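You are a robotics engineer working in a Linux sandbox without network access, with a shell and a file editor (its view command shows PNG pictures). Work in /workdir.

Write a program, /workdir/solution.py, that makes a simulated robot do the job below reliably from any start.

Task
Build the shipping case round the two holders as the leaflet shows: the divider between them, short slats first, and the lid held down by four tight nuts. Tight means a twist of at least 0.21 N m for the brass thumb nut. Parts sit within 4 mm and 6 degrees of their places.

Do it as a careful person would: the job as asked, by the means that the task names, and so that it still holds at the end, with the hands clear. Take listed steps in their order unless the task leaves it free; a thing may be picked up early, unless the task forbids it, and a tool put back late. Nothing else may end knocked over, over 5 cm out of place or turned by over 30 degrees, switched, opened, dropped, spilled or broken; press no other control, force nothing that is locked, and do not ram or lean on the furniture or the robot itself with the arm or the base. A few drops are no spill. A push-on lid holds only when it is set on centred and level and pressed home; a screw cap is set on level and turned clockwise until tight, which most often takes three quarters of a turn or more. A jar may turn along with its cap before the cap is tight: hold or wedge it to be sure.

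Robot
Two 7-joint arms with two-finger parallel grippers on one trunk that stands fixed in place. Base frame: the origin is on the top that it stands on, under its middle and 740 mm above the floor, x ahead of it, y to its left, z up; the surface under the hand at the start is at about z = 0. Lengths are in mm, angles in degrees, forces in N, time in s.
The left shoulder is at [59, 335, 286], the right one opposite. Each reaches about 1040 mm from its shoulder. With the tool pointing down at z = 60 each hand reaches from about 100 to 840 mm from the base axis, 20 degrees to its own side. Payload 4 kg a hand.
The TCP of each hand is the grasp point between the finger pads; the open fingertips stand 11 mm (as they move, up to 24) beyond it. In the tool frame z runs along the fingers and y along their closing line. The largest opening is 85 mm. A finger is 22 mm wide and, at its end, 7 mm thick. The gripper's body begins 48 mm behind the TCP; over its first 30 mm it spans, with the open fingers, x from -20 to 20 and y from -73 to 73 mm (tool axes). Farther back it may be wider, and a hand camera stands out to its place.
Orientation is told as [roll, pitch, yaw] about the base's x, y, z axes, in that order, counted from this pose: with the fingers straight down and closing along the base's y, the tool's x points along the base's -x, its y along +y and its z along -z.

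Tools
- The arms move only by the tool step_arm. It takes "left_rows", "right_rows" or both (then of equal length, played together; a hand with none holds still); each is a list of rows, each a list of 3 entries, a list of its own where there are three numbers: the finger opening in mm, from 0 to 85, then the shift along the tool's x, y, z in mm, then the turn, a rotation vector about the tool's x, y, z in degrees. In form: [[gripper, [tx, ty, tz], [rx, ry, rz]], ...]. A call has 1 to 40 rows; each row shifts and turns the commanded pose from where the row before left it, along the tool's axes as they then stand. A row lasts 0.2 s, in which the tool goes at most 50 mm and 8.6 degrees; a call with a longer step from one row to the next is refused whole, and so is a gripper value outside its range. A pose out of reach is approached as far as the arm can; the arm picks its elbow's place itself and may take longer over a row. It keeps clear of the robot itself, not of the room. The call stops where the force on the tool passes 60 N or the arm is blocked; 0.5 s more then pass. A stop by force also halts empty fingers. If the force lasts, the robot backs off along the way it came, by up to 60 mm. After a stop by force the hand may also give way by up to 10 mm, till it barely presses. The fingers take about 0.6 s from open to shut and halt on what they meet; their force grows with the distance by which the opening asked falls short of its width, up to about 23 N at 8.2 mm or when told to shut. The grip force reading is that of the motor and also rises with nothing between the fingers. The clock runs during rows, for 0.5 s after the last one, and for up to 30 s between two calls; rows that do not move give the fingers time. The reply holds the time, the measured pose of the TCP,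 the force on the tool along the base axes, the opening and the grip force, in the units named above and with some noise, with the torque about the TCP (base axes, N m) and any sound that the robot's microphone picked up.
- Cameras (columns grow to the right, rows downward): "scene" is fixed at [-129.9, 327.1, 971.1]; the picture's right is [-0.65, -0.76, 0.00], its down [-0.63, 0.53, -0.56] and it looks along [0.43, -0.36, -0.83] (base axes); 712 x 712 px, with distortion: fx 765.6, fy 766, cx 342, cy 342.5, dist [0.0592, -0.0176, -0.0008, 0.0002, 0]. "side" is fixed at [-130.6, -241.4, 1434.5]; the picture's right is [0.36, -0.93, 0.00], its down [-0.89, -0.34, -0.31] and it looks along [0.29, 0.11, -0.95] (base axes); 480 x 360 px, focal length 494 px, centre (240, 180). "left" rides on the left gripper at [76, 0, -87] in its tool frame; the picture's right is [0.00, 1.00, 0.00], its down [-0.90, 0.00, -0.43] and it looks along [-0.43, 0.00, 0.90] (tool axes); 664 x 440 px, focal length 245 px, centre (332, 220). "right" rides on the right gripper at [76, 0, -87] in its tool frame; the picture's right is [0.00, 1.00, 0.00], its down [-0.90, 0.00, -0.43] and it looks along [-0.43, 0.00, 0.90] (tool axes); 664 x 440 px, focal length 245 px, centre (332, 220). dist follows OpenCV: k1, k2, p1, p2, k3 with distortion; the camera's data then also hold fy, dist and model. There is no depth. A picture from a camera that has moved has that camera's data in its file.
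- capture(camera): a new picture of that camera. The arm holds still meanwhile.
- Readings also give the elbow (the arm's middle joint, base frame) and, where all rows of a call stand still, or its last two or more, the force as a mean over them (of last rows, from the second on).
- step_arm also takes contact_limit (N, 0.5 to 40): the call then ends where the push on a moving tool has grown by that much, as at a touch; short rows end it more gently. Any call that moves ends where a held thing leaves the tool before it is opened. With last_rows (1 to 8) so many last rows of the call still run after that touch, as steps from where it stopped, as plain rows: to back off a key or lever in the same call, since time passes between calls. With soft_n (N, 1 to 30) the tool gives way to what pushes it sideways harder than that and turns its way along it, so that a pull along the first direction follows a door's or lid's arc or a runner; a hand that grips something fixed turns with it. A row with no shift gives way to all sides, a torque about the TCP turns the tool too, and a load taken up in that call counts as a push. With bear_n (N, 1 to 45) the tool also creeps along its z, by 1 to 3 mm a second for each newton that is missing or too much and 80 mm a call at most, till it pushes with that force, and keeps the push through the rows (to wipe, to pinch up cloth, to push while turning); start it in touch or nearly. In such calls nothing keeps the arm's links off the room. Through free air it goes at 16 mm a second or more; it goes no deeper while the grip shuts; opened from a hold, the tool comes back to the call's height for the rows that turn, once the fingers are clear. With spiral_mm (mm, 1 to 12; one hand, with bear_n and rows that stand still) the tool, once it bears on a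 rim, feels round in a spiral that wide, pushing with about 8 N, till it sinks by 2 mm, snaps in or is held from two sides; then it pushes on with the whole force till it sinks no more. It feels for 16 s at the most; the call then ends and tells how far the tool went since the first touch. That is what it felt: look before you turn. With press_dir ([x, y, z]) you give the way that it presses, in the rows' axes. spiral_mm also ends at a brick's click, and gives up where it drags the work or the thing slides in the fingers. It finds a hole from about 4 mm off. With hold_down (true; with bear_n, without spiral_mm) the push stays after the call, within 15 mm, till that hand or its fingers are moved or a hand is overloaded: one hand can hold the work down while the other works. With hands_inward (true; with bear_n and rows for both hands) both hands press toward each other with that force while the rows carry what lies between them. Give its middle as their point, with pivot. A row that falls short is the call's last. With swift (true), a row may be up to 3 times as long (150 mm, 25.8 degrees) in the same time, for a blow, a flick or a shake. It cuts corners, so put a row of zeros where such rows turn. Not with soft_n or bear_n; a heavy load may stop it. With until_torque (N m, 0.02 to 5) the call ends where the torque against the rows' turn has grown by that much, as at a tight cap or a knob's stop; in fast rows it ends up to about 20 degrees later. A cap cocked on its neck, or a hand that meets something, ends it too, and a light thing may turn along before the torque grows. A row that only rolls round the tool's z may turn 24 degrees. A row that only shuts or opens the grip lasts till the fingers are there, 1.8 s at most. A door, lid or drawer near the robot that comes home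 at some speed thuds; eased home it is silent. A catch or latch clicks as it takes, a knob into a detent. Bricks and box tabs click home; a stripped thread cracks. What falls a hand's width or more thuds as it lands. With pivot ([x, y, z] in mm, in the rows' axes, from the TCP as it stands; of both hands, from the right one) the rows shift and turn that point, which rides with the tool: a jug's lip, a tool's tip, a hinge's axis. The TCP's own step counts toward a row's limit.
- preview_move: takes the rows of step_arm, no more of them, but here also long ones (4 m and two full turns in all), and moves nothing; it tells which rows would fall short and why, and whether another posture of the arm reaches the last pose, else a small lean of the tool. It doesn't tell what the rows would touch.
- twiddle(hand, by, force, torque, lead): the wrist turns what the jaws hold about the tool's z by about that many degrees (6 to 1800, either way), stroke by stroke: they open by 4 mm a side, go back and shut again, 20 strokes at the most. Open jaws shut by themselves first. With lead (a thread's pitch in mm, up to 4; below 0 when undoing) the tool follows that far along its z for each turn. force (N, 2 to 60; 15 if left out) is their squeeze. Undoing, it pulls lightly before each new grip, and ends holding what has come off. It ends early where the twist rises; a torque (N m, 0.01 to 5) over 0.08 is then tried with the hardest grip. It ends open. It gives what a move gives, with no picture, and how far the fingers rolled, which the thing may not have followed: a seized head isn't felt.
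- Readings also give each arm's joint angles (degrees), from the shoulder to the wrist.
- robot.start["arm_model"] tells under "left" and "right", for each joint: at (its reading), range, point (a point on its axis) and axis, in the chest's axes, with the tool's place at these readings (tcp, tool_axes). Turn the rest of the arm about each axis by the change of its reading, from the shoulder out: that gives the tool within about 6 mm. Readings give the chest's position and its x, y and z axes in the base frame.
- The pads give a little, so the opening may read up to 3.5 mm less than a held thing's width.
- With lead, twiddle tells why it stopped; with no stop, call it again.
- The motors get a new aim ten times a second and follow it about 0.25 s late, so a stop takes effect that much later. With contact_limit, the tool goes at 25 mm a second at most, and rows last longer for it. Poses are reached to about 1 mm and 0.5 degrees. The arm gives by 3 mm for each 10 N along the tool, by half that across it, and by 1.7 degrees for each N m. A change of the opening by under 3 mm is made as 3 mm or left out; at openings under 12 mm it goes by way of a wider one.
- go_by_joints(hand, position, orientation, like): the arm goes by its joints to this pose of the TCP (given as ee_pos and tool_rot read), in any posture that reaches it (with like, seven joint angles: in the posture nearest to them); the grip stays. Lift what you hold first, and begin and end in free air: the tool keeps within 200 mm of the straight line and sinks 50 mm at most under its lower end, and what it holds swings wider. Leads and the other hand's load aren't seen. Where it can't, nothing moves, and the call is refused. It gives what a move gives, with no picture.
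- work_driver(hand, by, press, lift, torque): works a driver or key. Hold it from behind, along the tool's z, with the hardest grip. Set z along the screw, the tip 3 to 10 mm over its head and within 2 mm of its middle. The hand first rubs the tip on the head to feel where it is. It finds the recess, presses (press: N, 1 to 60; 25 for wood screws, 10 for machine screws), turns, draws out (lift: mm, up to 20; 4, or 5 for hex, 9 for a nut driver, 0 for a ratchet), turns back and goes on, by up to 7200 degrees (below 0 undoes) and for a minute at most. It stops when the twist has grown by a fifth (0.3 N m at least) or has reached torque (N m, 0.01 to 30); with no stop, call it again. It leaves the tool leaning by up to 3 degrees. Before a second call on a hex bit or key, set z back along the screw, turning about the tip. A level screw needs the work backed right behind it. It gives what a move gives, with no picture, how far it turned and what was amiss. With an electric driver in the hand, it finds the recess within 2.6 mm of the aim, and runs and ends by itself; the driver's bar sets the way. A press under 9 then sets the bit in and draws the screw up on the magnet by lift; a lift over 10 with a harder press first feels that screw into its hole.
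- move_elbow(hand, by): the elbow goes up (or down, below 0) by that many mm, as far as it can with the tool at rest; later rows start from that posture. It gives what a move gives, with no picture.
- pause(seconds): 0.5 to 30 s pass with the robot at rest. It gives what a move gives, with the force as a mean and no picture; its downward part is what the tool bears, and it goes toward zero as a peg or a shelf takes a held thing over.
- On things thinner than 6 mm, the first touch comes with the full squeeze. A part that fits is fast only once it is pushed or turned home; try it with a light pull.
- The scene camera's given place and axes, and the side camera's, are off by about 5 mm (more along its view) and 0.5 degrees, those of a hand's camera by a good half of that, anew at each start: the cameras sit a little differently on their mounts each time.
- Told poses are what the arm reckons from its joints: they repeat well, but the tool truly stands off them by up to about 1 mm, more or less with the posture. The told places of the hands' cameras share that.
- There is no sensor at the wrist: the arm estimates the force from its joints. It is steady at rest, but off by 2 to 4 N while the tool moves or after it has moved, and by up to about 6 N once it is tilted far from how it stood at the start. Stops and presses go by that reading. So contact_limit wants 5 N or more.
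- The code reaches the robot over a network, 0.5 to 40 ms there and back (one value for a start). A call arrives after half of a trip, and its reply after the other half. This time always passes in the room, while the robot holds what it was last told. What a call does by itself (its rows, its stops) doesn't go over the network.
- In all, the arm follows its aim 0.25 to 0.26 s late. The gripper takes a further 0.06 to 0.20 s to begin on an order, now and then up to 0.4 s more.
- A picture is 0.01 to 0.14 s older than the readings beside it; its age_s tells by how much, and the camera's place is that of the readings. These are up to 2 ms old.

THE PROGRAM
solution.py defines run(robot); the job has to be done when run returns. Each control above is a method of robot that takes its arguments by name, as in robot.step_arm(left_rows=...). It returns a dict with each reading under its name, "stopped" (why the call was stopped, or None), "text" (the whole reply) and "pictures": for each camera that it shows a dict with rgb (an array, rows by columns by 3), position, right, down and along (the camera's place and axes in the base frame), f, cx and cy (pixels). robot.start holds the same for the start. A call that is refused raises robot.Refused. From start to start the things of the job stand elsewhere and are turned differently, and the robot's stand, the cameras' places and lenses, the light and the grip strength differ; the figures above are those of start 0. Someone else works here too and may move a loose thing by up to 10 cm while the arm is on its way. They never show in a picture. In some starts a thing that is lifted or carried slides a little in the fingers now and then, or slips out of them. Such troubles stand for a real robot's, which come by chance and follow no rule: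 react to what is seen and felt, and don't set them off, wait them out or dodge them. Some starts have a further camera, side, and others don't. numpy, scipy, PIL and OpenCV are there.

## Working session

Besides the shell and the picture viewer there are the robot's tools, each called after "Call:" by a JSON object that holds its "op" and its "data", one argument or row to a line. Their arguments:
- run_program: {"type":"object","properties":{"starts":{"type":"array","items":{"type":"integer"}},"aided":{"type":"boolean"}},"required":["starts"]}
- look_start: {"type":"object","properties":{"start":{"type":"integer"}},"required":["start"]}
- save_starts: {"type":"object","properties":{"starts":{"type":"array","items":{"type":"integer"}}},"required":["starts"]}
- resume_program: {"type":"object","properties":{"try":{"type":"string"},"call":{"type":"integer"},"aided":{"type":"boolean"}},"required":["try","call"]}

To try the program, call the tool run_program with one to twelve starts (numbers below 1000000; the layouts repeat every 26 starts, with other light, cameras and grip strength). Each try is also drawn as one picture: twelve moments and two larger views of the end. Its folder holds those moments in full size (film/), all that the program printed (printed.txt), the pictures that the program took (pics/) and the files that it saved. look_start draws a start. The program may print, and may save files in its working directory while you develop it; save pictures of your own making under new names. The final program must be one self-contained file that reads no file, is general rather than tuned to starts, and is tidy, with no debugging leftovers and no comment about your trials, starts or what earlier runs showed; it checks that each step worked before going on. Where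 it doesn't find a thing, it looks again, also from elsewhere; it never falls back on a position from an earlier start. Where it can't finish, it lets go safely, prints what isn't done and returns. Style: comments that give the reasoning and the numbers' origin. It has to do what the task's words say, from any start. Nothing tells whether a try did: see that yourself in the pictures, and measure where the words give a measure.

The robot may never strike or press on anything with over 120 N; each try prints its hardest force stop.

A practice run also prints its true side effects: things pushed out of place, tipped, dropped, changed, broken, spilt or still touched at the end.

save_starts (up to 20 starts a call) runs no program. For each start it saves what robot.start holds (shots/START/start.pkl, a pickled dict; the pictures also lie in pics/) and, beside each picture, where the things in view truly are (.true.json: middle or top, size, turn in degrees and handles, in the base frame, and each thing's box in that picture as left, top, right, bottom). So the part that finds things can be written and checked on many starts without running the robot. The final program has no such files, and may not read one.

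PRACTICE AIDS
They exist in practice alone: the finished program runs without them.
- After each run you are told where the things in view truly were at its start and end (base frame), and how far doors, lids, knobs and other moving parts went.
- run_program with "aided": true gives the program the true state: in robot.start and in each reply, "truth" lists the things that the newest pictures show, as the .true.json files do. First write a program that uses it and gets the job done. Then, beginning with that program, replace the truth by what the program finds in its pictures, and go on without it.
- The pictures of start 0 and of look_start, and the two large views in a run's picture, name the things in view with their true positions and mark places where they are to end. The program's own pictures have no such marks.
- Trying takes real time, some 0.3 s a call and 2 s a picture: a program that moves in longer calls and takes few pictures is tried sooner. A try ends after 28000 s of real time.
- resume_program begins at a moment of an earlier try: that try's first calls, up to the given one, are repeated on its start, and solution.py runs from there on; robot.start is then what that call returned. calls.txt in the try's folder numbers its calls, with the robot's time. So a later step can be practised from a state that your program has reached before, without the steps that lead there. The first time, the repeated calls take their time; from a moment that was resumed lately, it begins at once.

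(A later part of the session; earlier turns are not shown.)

Call:
{"op": "run_program", "data": {
  "starts": [124,125,126,127,128,129,130,131,132,133,134,135]
}}

```text
start 124: the program ran to its end; ended at 1514 s after 1104 calls; force stops 0; side effects: none; picture: runs/038_start124/film.png
truly, at the start (base frame, mm): case floor middle [399.0, -90.0, 99.0], turned -92.0 degrees; short slat middle [210.0, -307.0, 14.0], turned 1.0 degrees; short slat middle [252.0, -344.0, 14.0], turned 0.0 degrees; long slat middle [317.0, 67.0, 14.0], turned 5.0 degrees; long slat middle [239.0, 127.0, 14.0], turned -4.0 degrees; short slat middle [358.0, -400.0, 14.0], turned -2.0 degrees; short slat middle [190.0, -448.0, 14.0], turned 1.0 degrees; long slat middle [297.0, 177.0, 14.0], turned -4.0 degrees; long slat middle [252.0, 222.0, 14.0], turned 1.0 degrees; short slat middle [265.0, -497.0, 14.0], turned -2.0 degrees; short slat middle [210.0, -550.0, 14.0], turned 11.0 degrees; long slat middle [309.0, 282.0, 14.0], turned -2.0 degrees; long slat middle [261.0, 350.0, 14.0], turned 2.0 degrees; waxed holder middle [434.0, -330.0, 79.0], turned -87.0 degrees; waxed holder middle [505.0, -455.0, 79.0], turned -94.0 degrees; card divider middle [459.0, 164.0, 76.0], turned -94.0 degrees
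truly, at the end (base frame, mm): case floor middle [399.0, -90.0, 99.0], turned -92.0 degrees; short slat middle [401.0, 14.0, 79.0], turned 179.0 degrees; short slat middle [396.0, -193.0, 25.0], turned -2.0 degrees; long slat middle [338.0, -87.0, 160.0], turned -91.0 degrees; long slat middle [462.0, -92.0, 52.0], turned 89.0 degrees; short slat middle [402.0, 13.0, 25.0], turned -2.0 degrees; short slat middle [397.0, -193.0, 79.0], turned -1.0 degrees; long slat middle [461.0, -91.0, 160.0], turned 89.0 degrees; long slat middle [338.0, -87.0, 106.0], turned 88.0 degrees; short slat middle [396.0, -194.0, 133.0], turned -2.0 degrees; short slat middle [403.0, 14.0, 133.0], turned -1.0 degrees; long slat middle [337.0, -87.0, 52.0], turned 88.0 degrees; long slat middle [461.0, -93.0, 106.0], turned 89.0 degrees; waxed holder middle [399.0, -43.0, 91.0], turned -91.0 degrees; waxed holder middle [397.0, -137.0, 91.0], turned -91.0 degrees; card divider middle [399.0, -90.0, 82.0], turned -1.0 degrees
A nut stands fast at 0.60 N m, 0.2 mm from its seat.
A nut stands fast at 0.65 N m, 0.5 mm from its seat.
A nut stands fast at 0.50 N m, 0.3 mm from its seat.
A nut stands fast at 0.48 N m, -0.1 mm from its seat.
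A nut stands fast at 0.44 N m, 0.4 mm from its seat.
A nut stands fast at 0.48 N m, 0.6 mm from its seat.
A nut stands fast at 0.48 N m, 0.3 mm from its seat.
The case is built and its four nuts are tight.
end: real 3046 s, robot 1514 s, 1104 calls, 0 steps left

start 125: the program ran to its end; ended at 1580 s after 1161 calls; force stops 0; side effects: none; picture: runs/038_start125/film.png
truly, at the start (base frame, mm): case floor middle [405.0, -10.0, 99.0], turned -90.0 degrees; short slat middle [212.0, -193.0, 14.0], turned -2.0 degrees; short slat middle [202.0, -255.0, 14.0], turned -1.0 degrees; long slat middle [297.0, 168.0, 14.0], turned 4.0 degrees; long slat middle [304.0, 215.0, 14.0], turned 3.0 degrees; short slat middle [244.0, -308.0, 14.0], turned 0.0 degrees; short slat middle [252.0, -342.0, 14.0], turned 0.0 degrees; long slat middle [312.0, 271.0, 14.0], turned -7.0 degrees; long slat middle [311.0, 320.0, 14.0], turned 0.0 degrees; short slat middle [240.0, -393.0, 14.0], turned -7.0 degrees; short slat middle [259.0, -489.0, 14.0], turned -4.0 degrees; long slat middle [301.0, 375.0, 14.0], turned 2.0 degrees; long slat middle [260.0, 453.0, 14.0], turned 13.0 degrees; waxed holder middle [406.0, -212.0, 79.0], turned -81.0 degrees; waxed holder middle [455.0, -333.0, 79.0], turned -78.0 degrees; card divider middle [478.0, 276.0, 76.0], turned -78.0 degrees
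truly, at the end (base frame, mm): case floor middle [404.0, -6.0, 99.0], turned -92.0 degrees; short slat middle [408.0, 97.0, 25.0], turned 177.0 degrees; short slat middle [409.0, 97.0, 79.0], turned 178.0 degrees; long slat middle [342.0, -3.0, 160.0], turned 88.0 degrees; long slat middle [467.0, -9.0, 106.0], turned 88.0 degrees; short slat middle [399.0, -109.0, 133.0], turned -2.0 degrees; short slat middle [407.0, 96.0, 133.0], turned 177.0 degrees; long slat middle [467.0, -9.0, 52.0], turned 88.0 degrees; long slat middle [342.0, -3.0, 52.0], turned 88.0 degrees; short slat middle [401.0, -109.0, 25.0], turned -3.0 degrees; short slat middle [401.0, -110.0, 79.0], turned -2.0 degrees; long slat middle [341.0, -3.0, 106.0], turned 88.0 degrees; long slat middle [466.0, -8.0, 160.0], turned 88.0 degrees; waxed holder middle [405.0, 40.0, 91.0], turned -92.0 degrees; waxed holder middle [400.0, -53.0, 91.0], turned -92.0 degrees; card divider middle [404.0, -6.0, 82.0], turned -2.0 degrees
A nut stands fast at 0.73 N m, 0.1 mm from its seat.
A nut stands fast at 0.74 N m, -0.0 mm from its seat.
A nut stands fast at 0.73 N m, -0.5 mm from its seat.
A nut stands fast at 0.67 N m, -0.4 mm from its seat.
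A nut stands fast at 0.73 N m, 0.3 mm from its seat.
A nut stands fast at 0.71 N m, -0.1 mm from its seat.
A nut stands fast at 0.65 N m, -0.1 mm from its seat.
The case is built and its four nuts are tight.
end: real 3342 s, robot 1580 s, 1161 calls, 0 steps left

start 126: the program ran to its end; ended at 1305 s after 817 calls; force stops 0; side effects: none; picture: runs/038_start126/film.png
truly, at the start (base frame, mm): case floor middle [405.0, 40.0, 99.0], turned -90.0 degrees; short slat middle [255.0, -156.0, 14.0], turned -3.0 degrees; short slat middle [238.0, -208.0, 14.0], turned 0.0 degrees; long slat middle [270.0, 225.0, 14.0], turned 7.0 degrees; long slat middle [283.0, 280.0, 14.0], turned 2.0 degrees; short slat middle [246.0, -249.0, 14.0], turned -2.0 degrees; short slat middle [271.0, -299.0, 14.0], turned -4.0 degrees; long slat middle [312.0, 336.0, 14.0], turned 0.0 degrees; long slat middle [300.0, 372.0, 14.0], turned 0.0 degrees; short slat middle [231.0, -344.0, 14.0], turned -2.0 degrees; short slat middle [225.0, -424.0, 14.0], turned 21.0 degrees; long slat middle [299.0, 418.0, 14.0], turned -1.0 degrees; long slat middle [268.0, 510.0, 14.0], turned -8.0 degrees; waxed holder middle [421.0, -173.0, 79.0], turned -74.0 degrees; waxed holder middle [422.0, -317.0, 79.0], turned -88.0 degrees; card divider middle [481.0, 317.0, 76.0], turned -108.0 degrees
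truly, at the end (base frame, mm): case floor middle [405.0, 40.0, 99.0], turned -90.0 degrees; short slat middle [405.0, 144.0, 26.0], turned -180.0 degrees; short slat middle [405.0, -62.0, 80.0], turned 0.0 degrees; long slat middle [468.0, 41.0, 53.0], turned 90.0 degrees; long slat middle [344.0, 41.0, 53.0], turned 90.0 degrees; short slat middle [405.0, 144.0, 134.0], turned 180.0 degrees; short slat middle [405.0, -64.0, 26.0], turned 0.0 degrees; long slat middle [310.0, 342.0, 14.0], turned 0.0 degrees; long slat middle [300.0, 372.0, 14.0], turned 0.0 degrees; short slat middle [405.0, 143.0, 80.0], turned -180.0 degrees; short slat middle [406.0, -62.0, 134.0], turned -180.0 degrees; long slat middle [467.0, 40.0, 107.0], turned 90.0 degrees; long slat middle [344.0, 41.0, 107.0], turned 90.0 degrees; waxed holder middle [406.0, 87.0, 91.0], turned -90.0 degrees; waxed holder middle [405.0, -6.0, 91.0], turned -90.0 degrees; card divider middle [405.0, 40.0, 82.0], turned -180.0 degrees
Looking again: the long slat slipped out of the fingers.
Looking again: the long slat slipped out of the fingers.
Looking again: the fingers met something on the way to the long slat.
Looking again: the fingers met something on the way to the long slat.
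Looking again: the fingers met something on the way to the long slat.
Looking again: the fingers met something on the way to the long slat.
Looking again: the fingers met something on the way to the long slat.
Looking again: the fingers met something on the way to the long slat.
Looking again: the fingers met something on the way to the long slat.
Not done: long slat, long slat, lid, nut, tightening of a nut, nut, tightening of a nut, nut, tightening of a nut, nut, tightening of a nut.
end: real 1652 s, robot 1305 s, 817 calls, 11 steps left

start 127: the program ran to its end; ended at 1501 s after 1087 calls; force stops 0; side effects: none; picture: runs/038_start127/film.png
truly, at the start (base frame, mm): case floor middle [405.0, 90.0, 99.0], turned -90.0 degrees; short slat middle [231.0, -90.0, 14.0], turned 4.0 degrees; short slat middle [211.0, -149.0, 14.0], turned 1.0 degrees; long slat middle [258.0, 280.0, 14.0], turned 2.0 degrees; long slat middle [282.0, 337.0, 14.0], turned -2.0 degrees; short slat middle [298.0, -186.0, 14.0], turned -2.0 degrees; short slat middle [295.0, -238.0, 14.0], turned 7.0 degrees; long slat middle [300.0, 373.0, 14.0], turned 0.0 degrees; long slat middle [291.0, 419.0, 14.0], turned 6.0 degrees; short slat middle [214.0, -300.0, 14.0], turned 2.0 degrees; short slat middle [313.0, -397.0, 14.0], turned 2.0 degrees; long slat middle [282.0, 475.0, 14.0], turned 5.0 degrees; long slat middle [317.0, 560.0, 14.0], turned -10.0 degrees; waxed holder middle [422.0, -97.0, 79.0], turned -100.0 degrees; waxed holder middle [528.0, -229.0, 79.0], turned -93.0 degrees; card divider middle [453.0, 342.0, 76.0], turned -90.0 degrees
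truly, at the end (base frame, mm): case floor middle [403.0, 93.0, 99.0], turned -91.0 degrees; short slat middle [404.0, 197.0, 25.0], turned 179.0 degrees; short slat middle [401.0, -10.0, 133.0], turned -1.0 degrees; long slat middle [465.0, 91.0, 52.0], turned 89.0 degrees; long slat middle [465.0, 92.0, 160.0], turned 90.0 degrees; short slat middle [404.0, 196.0, 133.0], turned 179.0 degrees; short slat middle [402.0, -11.0, 25.0], turned -1.0 degrees; long slat middle [341.0, 94.0, 160.0], turned 89.0 degrees; long slat middle [466.0, 92.0, 106.0], turned 89.0 degrees; short slat middle [404.0, 197.0, 79.0], turned 180.0 degrees; short slat middle [400.0, -10.0, 79.0], turned -1.0 degrees; long slat middle [341.0, 95.0, 106.0], turned 89.0 degrees; long slat middle [341.0, 94.0, 52.0], turned -91.0 degrees; waxed holder middle [402.0, 47.0, 91.0], turned -90.0 degrees; waxed holder middle [403.0, 141.0, 91.0], turned -91.0 degrees; card divider middle [403.0, 93.0, 82.0], turned -1.0 degrees
A nut stands fast at 0.40 N m, 1.4 mm from its seat.
A nut stands fast at 0.41 N m, 0.1 mm from its seat.
A nut stands fast at 0.37 N m, -0.1 mm from its seat.
A nut stands fast at 0.46 N m, -0.0 mm from its seat.
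A nut stands fast at 0.40 N m, 0.6 mm from its seat.
A nut stands fast at 0.44 N m, 0.0 mm from its seat.
A nut stands fast at 0.46 N m, 0.2 mm from its seat.
The case is built and its four nuts are tight.
end: real 3052 s, robot 1500 s, 1087 calls, 0 steps left

start 128: the program ran to its end; ended at 1563 s after 1116 calls; force stops 0; side effects: none; picture: runs/038_start128/film.png
truly, at the start (base frame, mm): case floor middle [399.0, -78.0, 99.0], turned -88.0 degrees; short slat middle [210.0, -279.0, 14.0], turned 2.0 degrees; short slat middle [246.0, -338.0, 14.0], turned -16.0 degrees; long slat middle [276.0, 83.0, 14.0], turned -2.0 degrees; long slat middle [227.0, 130.0, 14.0], turned -3.0 degrees; short slat middle [187.0, -400.0, 14.0], turned -4.0 degrees; short slat middle [212.0, -446.0, 14.0], turned -5.0 degrees; long slat middle [305.0, 185.0, 14.0], turned -1.0 degrees; long slat middle [313.0, 225.0, 14.0], turned 2.0 degrees; short slat middle [252.0, -491.0, 14.0], turned 0.0 degrees; short slat middle [298.0, -602.0, 14.0], turned 23.0 degrees; long slat middle [277.0, 281.0, 14.0], turned 2.0 degrees; long slat middle [319.0, 362.0, 14.0], turned -2.0 degrees; waxed holder middle [404.0, -298.0, 79.0], turned -93.0 degrees; waxed holder middle [444.0, -445.0, 79.0], turned 173.0 degrees; card divider middle [461.0, 113.0, 76.0], turned -88.0 degrees
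truly, at the end (base frame, mm): case floor middle [397.0, -77.0, 99.0], turned -90.0 degrees; short slat middle [397.0, 26.0, 79.0], turned 180.0 degrees; short slat middle [396.0, -179.0, 25.0], turned 0.0 degrees; long slat middle [336.0, -76.0, 160.0], turned 90.0 degrees; long slat middle [334.0, -78.0, 52.0], turned 90.0 degrees; short slat middle [398.0, 27.0, 133.0], turned -180.0 degrees; short slat middle [396.0, -180.0, 79.0], turned 0.0 degrees; long slat middle [460.0, -77.0, 160.0], turned 90.0 degrees; long slat middle [335.0, -77.0, 106.0], turned 90.0 degrees; short slat middle [398.0, -180.0, 133.0], turned 0.0 degrees; short slat middle [397.0, 25.0, 25.0], turned 0.0 degrees; long slat middle [459.0, -77.0, 52.0], turned 90.0 degrees; long slat middle [458.0, -77.0, 106.0], turned 90.0 degrees; waxed holder middle [399.0, -30.0, 91.0], turned -90.0 degrees; waxed holder middle [397.0, -124.0, 91.0], turned -90.0 degrees; card divider middle [396.0, -77.0, 82.0], turned -180.0 degrees
Looking again: the short slat isn't where it was.
A nut stands fast at 0.76 N m, 0.3 mm from its seat.
A nut stands fast at 0.75 N m, 0.5 mm from its seat.
A nut stands fast at 0.64 N m, -0.2 mm from its seat.
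A nut stands fast at 0.60 N m, -0.8 mm from its seat.
A nut stands fast at 0.77 N m, 0.5 mm from its seat.
A nut stands fast at 0.60 N m, 0.2 mm from its seat.
A nut stands fast at 0.82 N m, -0.0 mm from its seat.
The case is built and its four nuts are tight.
end: real 3303 s, robot 1563 s, 1116 calls, 0 steps left

start 129: the program ran to its end; ended at 1451 s after 1052 calls; force stops 0; side effects: none; picture: runs/038_start129/film.png
truly, at the start (base frame, mm): case floor middle [401.0, -115.0, 99.0], turned -91.0 degrees; short slat middle [205.0, -270.0, 14.0], turned -2.0 degrees; short slat middle [245.0, -325.0, 14.0], turned 7.0 degrees; long slat middle [328.0, 72.0, 14.0], turned 0.0 degrees; long slat middle [302.0, 115.0, 14.0], turned 4.0 degrees; short slat middle [234.0, -398.0, 14.0], turned 5.0 degrees; short slat middle [287.0, -451.0, 14.0], turned 3.0 degrees; long slat middle [219.0, 178.0, 14.0], turned 5.0 degrees; long slat middle [291.0, 228.0, 14.0], turned 1.0 degrees; short slat middle [258.0, -498.0, 14.0], turned 6.0 degrees; short slat middle [232.0, -562.0, 14.0], turned -11.0 degrees; long slat middle [300.0, 269.0, 14.0], turned -3.0 degrees; long slat middle [265.0, 351.0, 14.0], turned 161.0 degrees; waxed holder middle [407.0, -343.0, 79.0], turned -124.0 degrees; waxed holder middle [544.0, -480.0, 79.0], turned -97.0 degrees; card divider middle [469.0, 163.0, 76.0], turned -83.0 degrees
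truly, at the end (base frame, mm): case floor middle [399.0, -112.0, 99.0], turned -92.0 degrees; short slat middle [396.0, -215.0, 79.0], turned -2.0 degrees; short slat middle [403.0, -9.0, 25.0], turned -2.0 degrees; long slat middle [461.0, -113.0, 106.0], turned -92.0 degrees; long slat middle [338.0, -110.0, 52.0], turned 88.0 degrees; short slat middle [396.0, -215.0, 25.0], turned -3.0 degrees; short slat middle [403.0, -8.0, 133.0], turned -2.0 degrees; long slat middle [461.0, -113.0, 52.0], turned 88.0 degrees; long slat middle [338.0, -110.0, 106.0], turned 88.0 degrees; short slat middle [395.0, -214.0, 133.0], turned -2.0 degrees; short slat middle [404.0, -8.0, 79.0], turned -2.0 degrees; long slat middle [460.0, -114.0, 160.0], turned 88.0 degrees; long slat middle [339.0, -109.0, 160.0], turned -92.0 degrees; waxed holder middle [403.0, -65.0, 91.0], turned -92.0 degrees; waxed holder middle [397.0, -158.0, 91.0], turned -92.0 degrees; card divider middle [401.0, -111.0, 82.0], turned -2.0 degrees
A nut stands fast at 0.56 N m, 0.8 mm from its seat.
A nut stands fast at 0.57 N m, 0.5 mm from its seat.
A nut stands fast at 0.59 N m, 1.0 mm from its seat.
A nut stands fast at 0.38 N m, 1.0 mm from its seat.
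A nut stands fast at 0.63 N m, 0.9 mm from its seat.
A nut stands fast at 0.57 N m, 0.6 mm from its seat.
A nut stands fast at 0.58 N m, 1.2 mm from its seat.
The case is built and its four nuts are tight.
end: real 2902 s, robot 1451 s, 1052 calls, 0 steps left

start 130: the program ran to its end; ended at 542 s after 266 calls; force stops 0; side effects: none; picture: runs/038_start130/film.png
truly, at the start (base frame, mm): case floor middle [405.0, -110.0, 99.0], turned -90.0 degrees; short slat middle [205.0, -292.0, 14.0], turned -1.0 degrees; short slat middle [253.0, -347.0, 14.0], turned -5.0 degrees; long slat middle [268.0, 67.0, 14.0], turned 3.0 degrees; long slat middle [286.0, 114.0, 14.0], turned 4.0 degrees; short slat middle [203.0, -402.0, 14.0], turned 2.0 degrees; short slat middle [236.0, -457.0, 14.0], turned 0.0 degrees; long slat middle [287.0, 173.0, 14.0], turned 3.0 degrees; long slat middle [267.0, 223.0, 14.0], turned -5.0 degrees; short slat middle [251.0, -497.0, 14.0], turned -3.0 degrees; short slat middle [219.0, -556.0, 14.0], turned 4.0 degrees; long slat middle [286.0, 276.0, 14.0], turned 3.0 degrees; long slat middle [319.0, 362.0, 14.0], turned 21.0 degrees; waxed holder middle [407.0, -343.0, 79.0], turned -84.0 degrees; waxed holder middle [484.0, -476.0, 79.0], turned -85.0 degrees; card divider middle [467.0, 181.0, 76.0], turned -104.0 degrees
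truly, at the end (base frame, mm): case floor middle [405.0, -110.0, 99.0], turned -90.0 degrees; short slat middle [205.0, -292.0, 14.0], turned -1.0 degrees; short slat middle [253.0, -347.0, 14.0], turned -5.0 degrees; long slat middle [268.0, 67.0, 14.0], turned 3.0 degrees; long slat middle [286.0, 114.0, 14.0], turned 4.0 degrees; short slat middle [203.0, -402.0, 14.0], turned 2.0 degrees; short slat middle [236.0, -457.0, 14.0], turned 0.0 degrees; long slat middle [287.0, 173.0, 14.0], turned 3.0 degrees; long slat middle [267.0, 223.0, 14.0], turned -5.0 degrees; short slat middle [251.0, -497.0, 14.0], turned -3.0 degrees; short slat middle [219.0, -556.0, 14.0], turned 4.0 degrees; long slat middle [286.0, 276.0, 14.0], turned 3.0 degrees; long slat middle [319.0, 362.0, 14.0], turned 21.0 degrees; waxed holder middle [407.0, -343.0, 79.0], turned -84.0 degrees; waxed holder middle [484.0, -476.0, 79.0], turned -85.0 degrees; card divider middle [402.0, 211.0, 30.0], turned -104.0 degrees
Looking again: the divider slipped out of the fingers.
Looking again: no divider can be had.
Looking again: no divider can be had.
Looking again: no divider can be had.
Looking again: no divider can be had.
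Looking again: no divider can be had.
Looking again: no divider can be had.
Not done: divider, holder, holder, short slat, short slat, long slat, long slat, short slat, short slat, long slat, long slat, short slat, short slat, long slat, long slat, lid, nut, tightening of a nut, nut, tightening of a nut, nut, tightening of a nut, nut, tightening of a nut.
end: real 756 s, robot 542 s, 266 calls, 24 steps left

start 131: the program ran to its end; ended at 1759 s after 1260 calls; force stops 0; side effects: none; picture: runs/038_start131/film.png
truly, at the start (base frame, mm): case floor middle [398.0, 6.0, 99.0], turned -87.0 degrees; short slat middle [204.0, -176.0, 14.0], turned -19.0 degrees; short slat middle [248.0, -253.0, 14.0], turned 1.0 degrees; long slat middle [225.0, 176.0, 14.0], turned -2.0 degrees; long slat middle [275.0, 231.0, 14.0], turned -3.0 degrees; short slat middle [238.0, -294.0, 14.0], turned 4.0 degrees; short slat middle [218.0, -345.0, 14.0], turned -1.0 degrees; long slat middle [306.0, 272.0, 14.0], turned -1.0 degrees; long slat middle [272.0, 323.0, 14.0], turned 0.0 degrees; short slat middle [213.0, -386.0, 14.0], turned 0.0 degrees; short slat middle [198.0, -449.0, 14.0], turned -13.0 degrees; long slat middle [281.0, 372.0, 14.0], turned 0.0 degrees; long slat middle [203.0, 422.0, 14.0], turned 5.0 degrees; waxed holder middle [407.0, -243.0, 79.0], turned -76.0 degrees; waxed holder middle [532.0, -362.0, 79.0], turned -93.0 degrees; card divider middle [468.0, 262.0, 76.0], turned -87.0 degrees
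truly, at the end (base frame, mm): case floor middle [397.0, 8.0, 99.0], turned -88.0 degrees; short slat middle [392.0, 111.0, 25.0], turned -178.0 degrees; short slat middle [400.0, -93.0, 25.0], turned 2.0 degrees; long slat middle [459.0, 11.0, 52.0], turned 92.0 degrees; long slat middle [459.0, 11.0, 106.0], turned 92.0 degrees; short slat middle [393.0, 111.0, 79.0], turned -178.0 degrees; short slat middle [393.0, 112.0, 133.0], turned -178.0 degrees; long slat middle [334.0, 6.0, 106.0], turned 92.0 degrees; long slat middle [335.0, 6.0, 52.0], turned 92.0 degrees; short slat middle [401.0, -94.0, 133.0], turned -179.0 degrees; short slat middle [401.0, -94.0, 79.0], turned 2.0 degrees; long slat middle [459.0, 12.0, 160.0], turned 92.0 degrees; long slat middle [334.0, 7.0, 160.0], turned 92.0 degrees; waxed holder middle [397.0, -38.0, 91.0], turned -88.0 degrees; waxed holder middle [393.0, 55.0, 91.0], turned -88.0 degrees; card divider middle [396.0, 8.0, 82.0], turned 2.0 degrees
A nut stands fast at 0.39 N m, 0.6 mm from its seat.
A nut stands fast at 0.33 N m, -0.1 mm from its seat.
Looking again: the nut slipped out of the fingers.
A nut stands fast at 0.50 N m, -0.5 mm from its seat.
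Looking again: the nut slipped out of the fingers.
Looking again: the left hand didn't get where it was sent: stopped in row 14 (left hand): the arm was blocked; the commanded pose is now the measured one.
A nut stands fast at 0.34 N m, -0.5 mm from its seat.
A nut stands fast at 0.45 N m, -0.1 mm from its seat.
A nut stands fast at 0.41 N m, -0.1 mm from its seat.
A nut stands fast at 0.37 N m, -0.8 mm from its seat.
The case is built and its four nuts are tight.
end: real 3324 s, robot 1759 s, 1260 calls, 0 steps left

start 132: the program ran to its end; ended at 1803 s after 1288 calls; force stops 0; side effects: none; picture: runs/038_start132/film.png
truly, at the start (base frame, mm): case floor middle [405.0, 90.0, 99.0], turned -90.0 degrees; short slat middle [210.0, -51.0, 14.0], turned -7.0 degrees; short slat middle [238.0, -124.0, 14.0], turned 22.0 degrees; long slat middle [264.0, 288.0, 14.0], turned 1.0 degrees; long slat middle [299.0, 331.0, 14.0], turned -3.0 degrees; short slat middle [252.0, -193.0, 14.0], turned 0.0 degrees; short slat middle [182.0, -244.0, 14.0], turned -2.0 degrees; long slat middle [305.0, 375.0, 14.0], turned 0.0 degrees; long slat middle [287.0, 416.0, 14.0], turned -1.0 degrees; short slat middle [241.0, -295.0, 14.0], turned -2.0 degrees; short slat middle [264.0, -373.0, 14.0], turned -17.0 degrees; long slat middle [300.0, 476.0, 14.0], turned 5.0 degrees; long slat middle [258.0, 551.0, 14.0], turned -3.0 degrees; waxed holder middle [430.0, -144.0, 79.0], turned -94.0 degrees; waxed holder middle [442.0, -270.0, 79.0], turned -99.0 degrees; card divider middle [456.0, 351.0, 76.0], turned -90.0 degrees
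truly, at the end (base frame, mm): case floor middle [407.0, 92.0, 99.0], turned -91.0 degrees; short slat middle [409.0, 195.0, 25.0], turned 179.0 degrees; short slat middle [405.0, -11.0, 79.0], turned -1.0 degrees; long slat middle [469.0, 91.0, 52.0], turned 89.0 degrees; long slat middle [345.0, 94.0, 52.0], turned 89.0 degrees; short slat middle [405.0, -12.0, 25.0], turned -1.0 degrees; short slat middle [406.0, -11.0, 133.0], turned 179.0 degrees; long slat middle [344.0, 94.0, 106.0], turned 89.0 degrees; long slat middle [468.0, 91.0, 160.0], turned 89.0 degrees; short slat middle [408.0, 196.0, 133.0], turned 179.0 degrees; short slat middle [409.0, 195.0, 79.0], turned -1.0 degrees; long slat middle [469.0, 91.0, 106.0], turned 89.0 degrees; long slat middle [345.0, 94.0, 160.0], turned -91.0 degrees; waxed holder middle [407.0, 138.0, 91.0], turned -90.0 degrees; waxed holder middle [406.0, 45.0, 91.0], turned -90.0 degrees; card divider middle [407.0, 92.0, 82.0], turned -1.0 degrees
Looking again: the short slat slipped out of the fingers.
Looking again: the short slat slipped out of the fingers.
A nut stands fast at 0.60 N m, 1.1 mm from its seat.
A nut stands fast at 0.73 N m, 0.7 mm from its seat.
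A nut stands fast at 0.56 N m, 0.0 mm from its seat.
A nut stands fast at 0.70 N m, 0.3 mm from its seat.
A nut stands fast at 0.55 N m, 0.9 mm from its seat.
A nut stands fast at 0.50 N m, 1.2 mm from its seat.
A nut stands fast at 0.63 N m, 0.1 mm from its seat.
The case is built and its four nuts are tight.
end: real 3657 s, robot 1803 s, 1288 calls, 0 steps left

start 133: the program ran to its end; ended at 1670 s after 1280 calls; force stops 0; side effects: none; picture: runs/038_start133/film.png
truly, at the start (base frame, mm): case floor middle [400.0, -25.0, 99.0], turned -88.0 degrees; short slat middle [282.0, -198.0, 14.0], turned 0.0 degrees; short slat middle [265.0, -248.0, 14.0], turned 2.0 degrees; long slat middle [305.0, 166.0, 14.0], turned 9.0 degrees; long slat middle [312.0, 221.0, 14.0], turned 1.0 degrees; short slat middle [261.0, -300.0, 14.0], turned 4.0 degrees; short slat middle [265.0, -355.0, 14.0], turned 1.0 degrees; long slat middle [270.0, 258.0, 14.0], turned -1.0 degrees; long slat middle [248.0, 331.0, 14.0], turned -2.0 degrees; short slat middle [253.0, -401.0, 14.0], turned 0.0 degrees; short slat middle [192.0, -463.0, 14.0], turned 20.0 degrees; long slat middle [300.0, 371.0, 14.0], turned 0.0 degrees; long slat middle [226.0, 422.0, 14.0], turned -2.0 degrees; waxed holder middle [427.0, -237.0, 79.0], turned -92.0 degrees; waxed holder middle [440.0, -357.0, 79.0], turned -65.0 degrees; card divider middle [471.0, 265.0, 76.0], turned -75.0 degrees
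truly, at the end (base frame, mm): case floor middle [406.0, -25.0, 99.0], turned -93.0 degrees; short slat middle [400.0, -128.0, 25.0], turned -4.0 degrees; short slat middle [413.0, 78.0, 25.0], turned 177.0 degrees; long slat middle [468.0, -29.0, 52.0], turned 87.0 degrees; long slat middle [468.0, -28.0, 106.0], turned 87.0 degrees; short slat middle [412.0, 78.0, 79.0], turned 177.0 degrees; short slat middle [401.0, -127.0, 79.0], turned -3.0 degrees; long slat middle [343.0, -22.0, 52.0], turned 87.0 degrees; long slat middle [468.0, -28.0, 160.0], turned 86.0 degrees; short slat middle [412.0, 78.0, 133.0], turned 177.0 degrees; short slat middle [400.0, -127.0, 133.0], turned 177.0 degrees; long slat middle [344.0, -21.0, 106.0], turned 87.0 degrees; long slat middle [345.0, -20.0, 160.0], turned 87.0 degrees; waxed holder middle [410.0, 21.0, 91.0], turned -93.0 degrees; waxed holder middle [403.0, -71.0, 91.0], turned -93.0 degrees; card divider middle [407.0, -25.0, 82.0], turned -3.0 degrees
A nut stands fast at 0.80 N m, -0.3 mm from its seat.
A nut stands fast at 0.72 N m, -0.7 mm from its seat.
A nut stands fast at 0.79 N m, -0.3 mm from its seat.
Looking again: the nut isn't to be seen on its rod.
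A nut stands fast at 0.79 N m, -0.6 mm from its seat.
A nut stands fast at 0.75 N m, -0.6 mm from its seat.
A nut stands fast at 0.69 N m, 0.0 mm from its seat.
A nut stands fast at 0.83 N m, -0.6 mm from its seat.
The case is built and its four nuts are tight.
end: real 3734 s, robot 1670 s, 1280 calls, 0 steps left

start 134: the program ran to its end; ended at 1558 s after 1104 calls; force stops 0; side effects: none; picture: runs/038_start134/film.png
truly, at the start (base frame, mm): case floor middle [405.0, -60.0, 99.0], turned -90.0 degrees; short slat middle [240.0, -255.0, 14.0], turned 3.0 degrees; short slat middle [205.0, -302.0, 14.0], turned 2.0 degrees; long slat middle [263.0, 86.0, 14.0], turned -1.0 degrees; long slat middle [297.0, 155.0, 14.0], turned -12.0 degrees; short slat middle [207.0, -345.0, 14.0], turned 4.0 degrees; short slat middle [252.0, -392.0, 14.0], turned 0.0 degrees; long slat middle [300.0, 223.0, 14.0], turned 0.0 degrees; long slat middle [239.0, 276.0, 14.0], turned -2.0 degrees; short slat middle [236.0, -429.0, 14.0], turned 3.0 degrees; short slat middle [194.0, -496.0, 14.0], turned -12.0 degrees; long slat middle [272.0, 328.0, 14.0], turned -1.0 degrees; long slat middle [330.0, 406.0, 14.0], turned -5.0 degrees; waxed holder middle [408.0, -236.0, 79.0], turned -88.0 degrees; waxed holder middle [401.0, -406.0, 79.0], turned -105.0 degrees; card divider middle [515.0, 220.0, 76.0], turned -65.0 degrees
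truly, at the end (base frame, mm): case floor middle [405.0, -60.0, 99.0], turned -92.0 degrees; short slat middle [407.0, 44.0, 25.0], turned 178.0 degrees; short slat middle [407.0, 43.0, 79.0], turned 179.0 degrees; long slat middle [342.0, -58.0, 160.0], turned 88.0 degrees; long slat middle [468.0, -61.0, 52.0], turned 88.0 degrees; short slat middle [402.0, -163.0, 79.0], turned 178.0 degrees; short slat middle [402.0, -163.0, 25.0], turned -2.0 degrees; long slat middle [342.0, -58.0, 52.0], turned 89.0 degrees; long slat middle [468.0, -61.0, 106.0], turned 88.0 degrees; short slat middle [408.0, 44.0, 133.0], turned 178.0 degrees; short slat middle [402.0, -164.0, 133.0], turned -2.0 degrees; long slat middle [343.0, -57.0, 106.0], turned 88.0 degrees; long slat middle [466.0, -61.0, 160.0], turned 88.0 degrees; waxed holder middle [406.0, -13.0, 91.0], turned -92.0 degrees; waxed holder middle [402.0, -106.0, 91.0], turned -91.0 degrees; card divider middle [404.0, -60.0, 82.0], turned -1.0 degrees
A nut stands fast at 0.74 N m, 0.1 mm from its seat.
Looking again: the nut slipped out of the fingers.
A nut stands fast at 0.76 N m, 0.2 mm from its seat.
A nut stands fast at 0.74 N m, 0.3 mm from its seat.
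A nut stands fast at 0.71 N m, -0.5 mm from its seat.
A nut stands fast at 0.68 N m, 0.1 mm from its seat.
A nut stands fast at 0.67 N m, 0.1 mm from its seat.
A nut stands fast at 0.56 N m, -0.4 mm from its seat.
The case is built and its four nuts are tight.
end: real 3169 s, robot 1558 s, 1104 calls, 0 steps left

start 135: the program ran to its end; ended at 1636 s after 1233 calls; force stops 0; side effects: none; picture: runs/038_start135/film.png
truly, at the start (base frame, mm): case floor middle [405.0, -10.0, 99.0], turned -90.0 degrees; short slat middle [223.0, -173.0, 14.0], turned 12.0 degrees; short slat middle [251.0, -258.0, 14.0], turned 1.0 degrees; long slat middle [307.0, 177.0, 14.0], turned -1.0 degrees; long slat middle [290.0, 225.0, 14.0], turned -6.0 degrees; short slat middle [245.0, -302.0, 14.0], turned -1.0 degrees; short slat middle [225.0, -344.0, 14.0], turned 5.0 degrees; long slat middle [259.0, 277.0, 14.0], turned -1.0 degrees; long slat middle [313.0, 323.0, 14.0], turned 1.0 degrees; short slat middle [268.0, -399.0, 14.0], turned -3.0 degrees; short slat middle [205.0, -471.0, 14.0], turned 1.0 degrees; long slat middle [246.0, 365.0, 14.0], turned -3.0 degrees; long slat middle [288.0, 439.0, 14.0], turned -2.0 degrees; waxed holder middle [412.0, -218.0, 79.0], turned -17.0 degrees; waxed holder middle [506.0, -378.0, 79.0], turned -90.0 degrees; card divider middle [479.0, 255.0, 76.0], turned -111.0 degrees
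truly, at the end (base frame, mm): case floor middle [404.0, -8.0, 99.0], turned -91.0 degrees; short slat middle [405.0, 96.0, 25.0], turned 180.0 degrees; short slat middle [403.0, -110.0, 25.0], turned 0.0 degrees; long slat middle [466.0, -8.0, 52.0], turned 90.0 degrees; long slat middle [341.0, -7.0, 52.0], turned 89.0 degrees; short slat middle [403.0, -110.0, 79.0], turned 0.0 degrees; short slat middle [405.0, 96.0, 133.0], turned 179.0 degrees; long slat middle [341.0, -6.0, 106.0], turned 89.0 degrees; long slat middle [466.0, -8.0, 160.0], turned 89.0 degrees; short slat middle [404.0, 96.0, 79.0], turned 179.0 degrees; short slat middle [402.0, -110.0, 133.0], turned -1.0 degrees; long slat middle [466.0, -8.0, 106.0], turned 90.0 degrees; long slat middle [343.0, -6.0, 160.0], turned 89.0 degrees; waxed holder middle [405.0, -54.0, 91.0], turned 90.0 degrees; waxed holder middle [406.0, 39.0, 91.0], turned -90.0 degrees; card divider middle [403.0, -8.0, 82.0], turned 179.0 degrees
Looking again: the long slat slipped out of the fingers.
A nut stands fast at 0.72 N m, 0.3 mm from its seat.
A nut stands fast at 0.75 N m, -0.4 mm from its seat.
A nut stands fast at 1.03 N m, -0.3 mm from its seat.
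A nut stands fast at 0.66 N m, -0.6 mm from its seat.
A nut stands fast at 0.81 N m, -0.0 mm from its seat.
A nut stands fast at 0.73 N m, 0.1 mm from its seat.
A nut stands fast at 0.89 N m, -0.3 mm from its seat.
The case is built and its four nuts are tight.
end: real 3276 s, robot 1636 s, 1233 calls, 0 steps left
```

```bash
cd /workdir && cat dev/p4_job.py | sed -n 420,770p
```

```text
            plans = list(self.direct_plans(step, ready, False))
            if not plans or self.setbacks > 1:
                plans += self.direct_plans(step, ready, True)
            if ready and (not plans or self.setbacks > 2):
                plans += self.two_handed_plans(step, ready)
            plans += self.tipping_plans([part for part in group if part not in ready])
            if plans:
                return min(plans, key=lambda plan: plan.cost)
        raise Trouble(f"no {step.shape.name} can be had")

    def seize(self, arm, part, grasp, width, back, solids):
        """Closes the fingers on the part, coming from the direction back. It may have been moved since
        it was last seen, so it is found again from afar, from close by and between the open fingers."""
        def aim(distance=0):
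            return shifted(part.pose @ grasp, distance * back)

        views = [arm.look()]
        self.locate_part(part, views, solids)
        if np.linalg.norm((aim(HOVER) - arm.tool)[:3, 3]) > 20:
            arm.move(aim(HOVER))
            views.append(arm.look())
            self.locate_part(part, views[-1:], solids)
            self.locate_part(part, views, solids)
        if arm.feel(aim()):
            raise Trouble(f"the fingers met something on the way to the {part.shape.name}")
        self.locate_part(part, [arm.look()] + views[-1:], solids)
        if np.linalg.norm((aim() - arm.tool)[:3, 3]) > 1.2:
            arm.feel(aim())
        arm.set_grip(0)
        if not -2.8 < arm.opening - width < 2.8 + width / 15:       # a tapered part is met where it is widest
            raise Trouble(f"the fingers didn't close on the {part.shape.name}")
        # Closing has squared the part to the pads; only its place in their plane is as it was.
        x, _, z, _, swing, _ = untwist(inverse(arm.tool) @ aim())
        arm.load = Part(part.shape, pose(x, 0, z, pitch=swing) @ inverse(grasp))

    def nut_way(self, arm):
        """A nut that falls bounces and rolls, and under the leaflet it can't be had. So it is first drawn
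        back from the leaflet and then brought up to the case, and low over the table if there is room."""
        x, y, _ = (self.case.pose - arm.tool)[:3, 3]
        back, along = min(x, 0) * X, (y - np.clip(y, -PLATE_Y - 110, PLATE_Y + 110)) * Y
        shifts = [*np.linspace(0, back, 5), *np.linspace(back, back + along, 5)[1:]]
        bulk, solids = arm.bulk(), self.obstacles()
        for lift in (40 * Z, TRAVEL_Z * Z):
            way = [shifted(arm.tool, lift + shift) for shift in shifts]
            tools = way + [arm.aloft(way[-1])]
            if all(arm.strain(tool) < 1 and clearance(carry(tool, bulk), solids) > 4 for tool in tools):
                return way
        return []

    def pick(self, plan):
        arm, part, tool = plan.arm, plan.part, plan.part.resting() @ plan.grasp
        self.make_way_for(arm)
        self.tried.append(tool)
        self.loose.remove(part)
        arm.grip = float(plan.opening)
        arm.travel(arm.aloft(shifted(tool, HOVER * upward(tool))))
        self.seize(arm, part, plan.grasp, plan.width, upward(tool), self.obstacles())
        self.taken_from = part.pose
        if part.shape is DIVIDER and not part.astray:       # its stand stays behind
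            self.keep_clear_of(box((-45, 45), (-18, 18), (-STAND_BOTTOM, 22), part.pose))
        if not part.astray:
            way = [shifted(arm.tool, 25 * Z)] + (self.nut_way(arm) if part.shape is NUT else [])
            arm.move(*way, arm.aloft(way[-1]))
        elif arm.feel(arm.aloft(shifted(arm.tool, 30 * Z)), 2 * TOUCH):
            raise Trouble(f"the {part.shape.name} is caught on something")

    def hand_over(self, giver, tool, take):
        """The giver holds its part out at that pose and the other hand takes it over."""
        taker = self.other(giver)
        giver.travel(tool)
        self.locate_load(giver)
        part = Part(giver.load.shape, giver.tool @ giver.load.pose, astray=True)
        try:
            taker.grip = part.shape.width + 20
            taker.travel(part.pose @ take @ pose(z=-STAND_OFF))
            self.seize(taker, part, take, part.shape.width, -taker.tool[:3, 2],
                       moved(hand_solids(round(giver.opening)), giver.tool))
            giver.load, self.taken_from, self.busy = None, None, taker
        finally:
            empty = taker if giver.load else giver
            empty.set_grip(min(empty.opening + 16, 85))
            empty.move(empty.tool @ pose(z=-STAND_OFF))
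            empty.park()

    def fetch(self, step):
        """Gets a part for the step into the hand that is to set it in, and gives that arm. A fallen nut
        is righted first, which takes three moves at most."""
        for _ in range(4):
            plan = self.plan(step)
            self.pick(plan)
            if plan.meeting:
                self.hand_over(plan.arm, *plan.meeting)
            if not plan.tipped:
                return self.busy
            plan.arm.load, self.taken_from = Part(plan.tipped.shape, plan.arm.load.pose @ plan.tipped.pose), None
            self.loose.append(self.put_back(plan.arm))
            self.clear_hands()
        raise Trouble("the nut doesn't come upright")

    # ---- putting it in

    def vantages(self, arm, view, hover):
        """Poses near hover from which, with that from hover itself, the camera sees all four rods
        past the fingers and their load. A nut is kept from over the gap behind the case."""
        rods = carry(self.case.pose, [(x, y, z) for x, y in RODS for z in np.linspace(40, ROD_TOP - 2, 24)])
        corners = carry(arm.load.pose, 1.25 * arm.load.shape.feet)

        def sight(tool):
            there = view.from_tool(tool)
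            return (there.sees(rods, self.in_case()) / np.linalg.norm(rods - there.eye, axis=1)).reshape(4, -1).sum(1)

        aside = range(-150, 151, 50)
        tools = [shifted(hover, shift) for shift in itertools.product(aside, aside, (15, 70))]
        farthest = max(hover[0, 3], self.case.pose[0, 3] + ROD_X) if arm.load.shape is NUT else np.inf
        tools = [tool for tool in tools if arm.strain(tool) < 0.97 and arm.polar(tool)[0] > UPRIGHT
                 and tool[0, 3] <= farthest
                 and clearance(carry(tool, np.vstack([hand_points(20), corners])), self.fixed) > 30]
        sights, seen, chosen = [sight(tool) for tool in tools], sight(hover), []
        while tools and len(chosen) < 2 and (not chosen or seen.min() < 0.02):
            k = np.argmax([np.sum(np.sqrt(seen + more)) for more in sights])
            chosen.append(tools.pop(k))
            seen = seen + sights.pop(k)
        return sorted(chosen, key=lambda tool: apart(tool, arm.tool))

    def misfit(self, arm, seat):
        """How far the held part's feet are off their places sideways, and their heights."""
        feet = carry(inverse(self.case.pose) @ arm.tool @ arm.load.pose, arm.load.shape.feet)
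        return np.linalg.norm((feet - carry(seat, arm.load.shape.feet))[:, :2], axis=1).max(), feet[:, 2]

    def line_up(self, arm, step):
        """Brings the held part to just over where it begins to engage; gives the seat aimed at."""
        view = self.locate_load(arm)
        _, seat = self.easiest(self.seats(arm, step, arm.load.pose), arm.yaw(arm.tool))
        if seat is None:
            raise Trouble(f"the {step.shape.name} can't be brought to its place in this grip")
        views = []
        for tool in self.vantages(arm, view, self.tool_at(seat, arm.load.pose, TRAVEL_Z)):
            arm.travel(tool)
            views.append(arm.look())
        self.locate_case(views)
        self.awaited = step
        arm.travel(self.tool_at(seat, arm.load.pose, TRAVEL_Z))
        views.append(self.locate_load(arm))
        self.locate_case(views)
        if step.entry < ROD_TOP:
            if arm.feel(self.tool_at(seat, arm.load.pose, step.entry + 16)):
                raise Trouble(f"the {step.shape.name} met something on its way down")
            self.locate_case(views + [self.locate_load(arm)])
        # The joints stick by about 0.6 mm, so the aim is corrected in short moves that all go down.
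        for gap in (9, 5, 3, 2):
            arm.feel(self.tool_at(seat, arm.load.pose, step.entry + gap))
            if gap < 9 and self.misfit(arm, seat)[0] < 0.8:
                break
        return seat

    def insert(self, arm, step):
        """Lowers the held part onto what guides it and lets go; False if it didn't engage."""
        seat = self.line_up(arm, step)
        drops = step.release > step.seat[2, 3]
        for force in (TOUCH, 1.5 * TOUCH, 2 * TOUCH):
            arm.feel(self.tool_at(seat, arm.load.pose, step.release - (0 if drops else 3)), force)
            self.locate_load(arm)
            off, heights = self.misfit(arm, seat)
            if off < 4 and heights.max() < step.release + (8 if drops else 4):
                arm.load = None
                arm.set_grip(step.shape.width + 8)
                arm.move(arm.aloft(shifted(arm.tool, 30 * Z)))
                return True
            if off > 4 or heights.min() > step.entry - 4:
                break                   # it stands on the rim; if it only rubs, it is aimed anew and pushed on
        arm.feel(shifted(arm.tool, (step.entry + 5 - heights.min()) * Z), 2 * TOUCH)
        arm.move(arm.aloft(arm.tool))
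        return False

    def in_place(self, step, views, to_beat=()):
        """Whether the pictures show the step's part in the case. The divider may lean in its slot until the
        holders stand beside it, and a slat may hang askew on the rods until the next layer lands on it."""
        leans = [pose(roll=lean) for lean in ((0, 1.5, -1.5, 3, -3, 4.5, -4.5) if step.shape is DIVIDER else (0,))]
        lifts = np.arange(8, step.release - step.seat[2, 3] + 1, 8)
        hangs = [pose(z=lift, pitch=lean) for lift in lifts for lean in (0, 3.5, -3.5)]
        seat, least = self.case.pose @ step.seat, max([0.6, *to_beat])
        return any(fit(step.shape, seat @ guess, views, SEATED, self.in_case()).support > least
                   for guess in leans + hangs)

    def put_in(self, step):
        arm = self.fetch(step)
        if not any(self.insert(arm, step) for _ in range(4)):
            raise Trouble(f"the {step.shape.name} doesn't go in")
        if not self.in_place(step, [arm.look()]):
            arm.move(shifted(arm.tool, (-40, 0, 40)))
            if not self.in_place(step, [arm.look()]):
                raise Trouble(f"the {step.shape.name} isn't to be seen in its place")

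    # ---- the nuts

    @staticmethod
    def holds_fast(arm):
        """Turns the nut with the full grip, in small steps. Once it stands still, its corners (it is 2 mm
        wider over them, every 45 degrees) force the pads apart. The twist is greatest as they leave a flat,
        so when they have passed from one corner to the next, the nut has had all that the fingers can
        give. Gives the greatest twist read, or None if the nut just turned on."""
        arm.set_grip(0)
        openings, twists, fast = [arm.opening], [], False
        while len(twists) < 7 or (len(twists) < 30 and (np.ptp(openings[-8:]) > 0.7 or max(twists[-2:]) > 0.3)):
            arm.roll(7, THREAD_PITCH)
            fast |= any(min(corner, arm.opening) > flat + 1 for corner, flat in itertools.combinations(openings, 2))
            openings.append(arm.opening)
            twists.append(arm.twist)
            if fast and max(twists) > TIGHT + TWIST_NOISE:
                break
        return max(twists) if fast else None

    def locate_nut(self, step, views, play):
        """The nut on its rod, at whatever height; play is how far off the rod's place it may be."""
        guesses = [self.case.pose @ shifted(step.seat, lift * Z) for lift in (0, 4, THREAD_TOP - NUT_SEAT)]
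        nut = max((fit(NUT, guess, views, (play, play, 4, 0.3, 0.3, 0.01), reaches=FAR)
                   for guess in guesses), key=lambda part: part.support)
        if nut.support < NUT.least - 0.1:
            raise Trouble("the nut isn't to be seen on its rod")
        return nut.pose

    def tighten(self, step):
        """Runs the nut down and tightens it, in strokes as long as the wrist's range."""
        arm = max(self.arms, key=lambda arm: arm.side * step.seat[1, 3])
        self.make_way_for(arm)
        grasp = self.case.pose @ step.seat @ pinch(0.5, NUT_HEIGHT, NUT.width, 0)
        first_yaw = arm.middle_yaw(grasp) + STROKE / 2 + 8 * arm.side

        def turned():
            return (first_yaw - arm.yaw(arm.tool) + 10) % 360 - 10

        def look_from_both_sides():
            """Two pictures half a turn apart place the nut against the very axis that the hand turns about."""
            views = [arm.look()]
            arm.roll(-turned() if turned() > 130 else 180)
            return self.locate_nut(step, views + [arm.look()], 3)

        arm.grip = NUT.width + 9
        arm.travel(pose(*grasp[:3, 3] + 40 * Z, yaw=first_yaw - 180) @ DOWN)
        nut = look_from_both_sides()
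        grasp = pose(*nut[:2, 3], grasp[2, 3], yaw=first_yaw) @ DOWN
        # Until it is about down by its height in the pictures, or the twist rises, it is just spun.
        spins = 0 if step.down else int(360 * (nut[2, 3] + 0.5 - NUT_SEAT) / THREAD_PITCH // STROKE)
        for stroke in range(20):        # seven whole ones take it down
            if arm.feel(grasp):
                raise Trouble("the fingers met something beside the nut")
            reached = self.holds_fast(arm) if stroke >= spins else arm.set_grip(0)
            if reached is not None:
                break
            if abs(arm.opening - NUT.width - 1) > 3:
                raise Trouble("the fingers didn't close on the nut")
            self.steps += self.tight    # it draws the stack together, which may slacken the others
            self.tight = []
            if arm.roll(STROKE - turned(), THREAD_PITCH, until_torque=3.6 * TWIST_NOISE):
                spins = 0
            arm.set_grip(NUT.width + 9)
            arm.roll(-turned())
        else:
            raise Trouble("the nut doesn't get tight")
        arm.set_grip(NUT.width + 9)
        arm.move(shifted(arm.tool, 40 * Z))
        gap = look_from_both_sides()[2, 3] - NUT_SEAT
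        print(f"A nut stands fast at {reached:.2f} N m, {gap:.1f} mm from its seat.")
        if gap > 3:
            raise Trouble("the nut binds before it is down")
        if reached < TIGHT:
            raise Trouble("the fingers slip on the nut before it is tight")
        step.down = True

    # ---- the whole job

    def finish(self, step):
        self.steps.remove(step)
        self.awaited, self.tried, self.setbacks = None, [], 0
        if isinstance(step, Tightening):
            self.tight.append(step)
            next(part for part in self.built if part.shape is NUT and apart(part.pose, step.seat) < 1).pose = step.seat
        else:
            self.built.append(Part(step.shape, step.seat))
        if step.shape is LID:           # nuts are small and hide easily; now the table is clear
            self.stale = list(self.arms)

    def free_place(self, arm):
        """Where the held part has most room on the table, and can well be taken up again."""
        solids, bulk, held = self.obstacles(), arm.bulk(), inverse(arm.load.pose)
        onward = [grasp for grasp, *_ in tipping_grasps(arm.load.shape)] if arm.load.shape is NUT_SHAPES[1] else [held]

        def merit(place):
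            def strain(grasp):
                return max(arm.strain(place @ grasp), arm.strain(shifted(place @ grasp, TRAVEL_Z * Z)))
            return clearance(carry(place @ held, bulk), solids) - 300 * max(strain(held), min(map(strain, onward))) ** 8

        return max((pose(x, y * arm.side, yaw=yaw) for x in range(250, 551, 60) for y in range(200, 501, 60)
                    for yaw in range(0, 360, 45)), key=merit)

    def put_back(self, arm):
        """Sets the held part down, where it was taken from if that will do, and gives it as it then lies.
        It goes down slowly all the way, since it may hang otherwise than is thought."""
        self.make_way_for(arm)
        load, place = arm.load, self.free_place(arm) if self.taken_from is None else self.taken_from
        arm.travel(arm.aloft(place @ inverse(load.pose)))
        self.awaited = None
        arm.feel(shifted(place @ inverse(load.pose), -2 * Z))
        arm.load = None
        return Part(load.shape, place)

    def clear_hands(self):
        """Empties the hands and lifts them."""
        for arm in self.arms:
            if arm.load:
                self.put_back(arm)
            if arm.grip == 0:
                arm.set_grip(min(arm.opening + 9, 85))
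            if differ(arm.tool, arm.aloft(arm.tool)):
                arm.move(arm.aloft(arm.tool))

    def attempt(self):
        """Does the next step, after a new look round if one is due."""
        try:
            self.clear_hands()
            while self.stale:
                self.survey(self.stale[0])
                self.stale = [arm for arm in self.stale if arm is not self.busy]
            step = self.steps[0]
            if isinstance(step, Tightening):
                self.tighten(step)
            else:
                self.put_in(step)
            self.finish(step)
        except self.mishaps as trouble:
            print(f"Looking again: {trouble}.")
            self.setbacks += 1
            other = self.other(self.busy)
            self.stale = [self.busy, other] if other in self.stale or self.setbacks > 1 else [self.busy]

    def run(self):
        while self.steps and self.setbacks < 7:
            self.attempt()
        try:
            self.clear_hands()
            for arm in self.arms:
                arm.park()
        except self.mishaps as trouble:
            print(f"The hands couldn't be put away: {trouble}.")
        left = [step.shape.name if step.shape else "tightening of a nut" for step in self.steps]
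        print(f"Not done: {', '.join(left)}." if left else "The case is built and its four nuts are tight.")


def run(robot):
    Job(robot).run()
```

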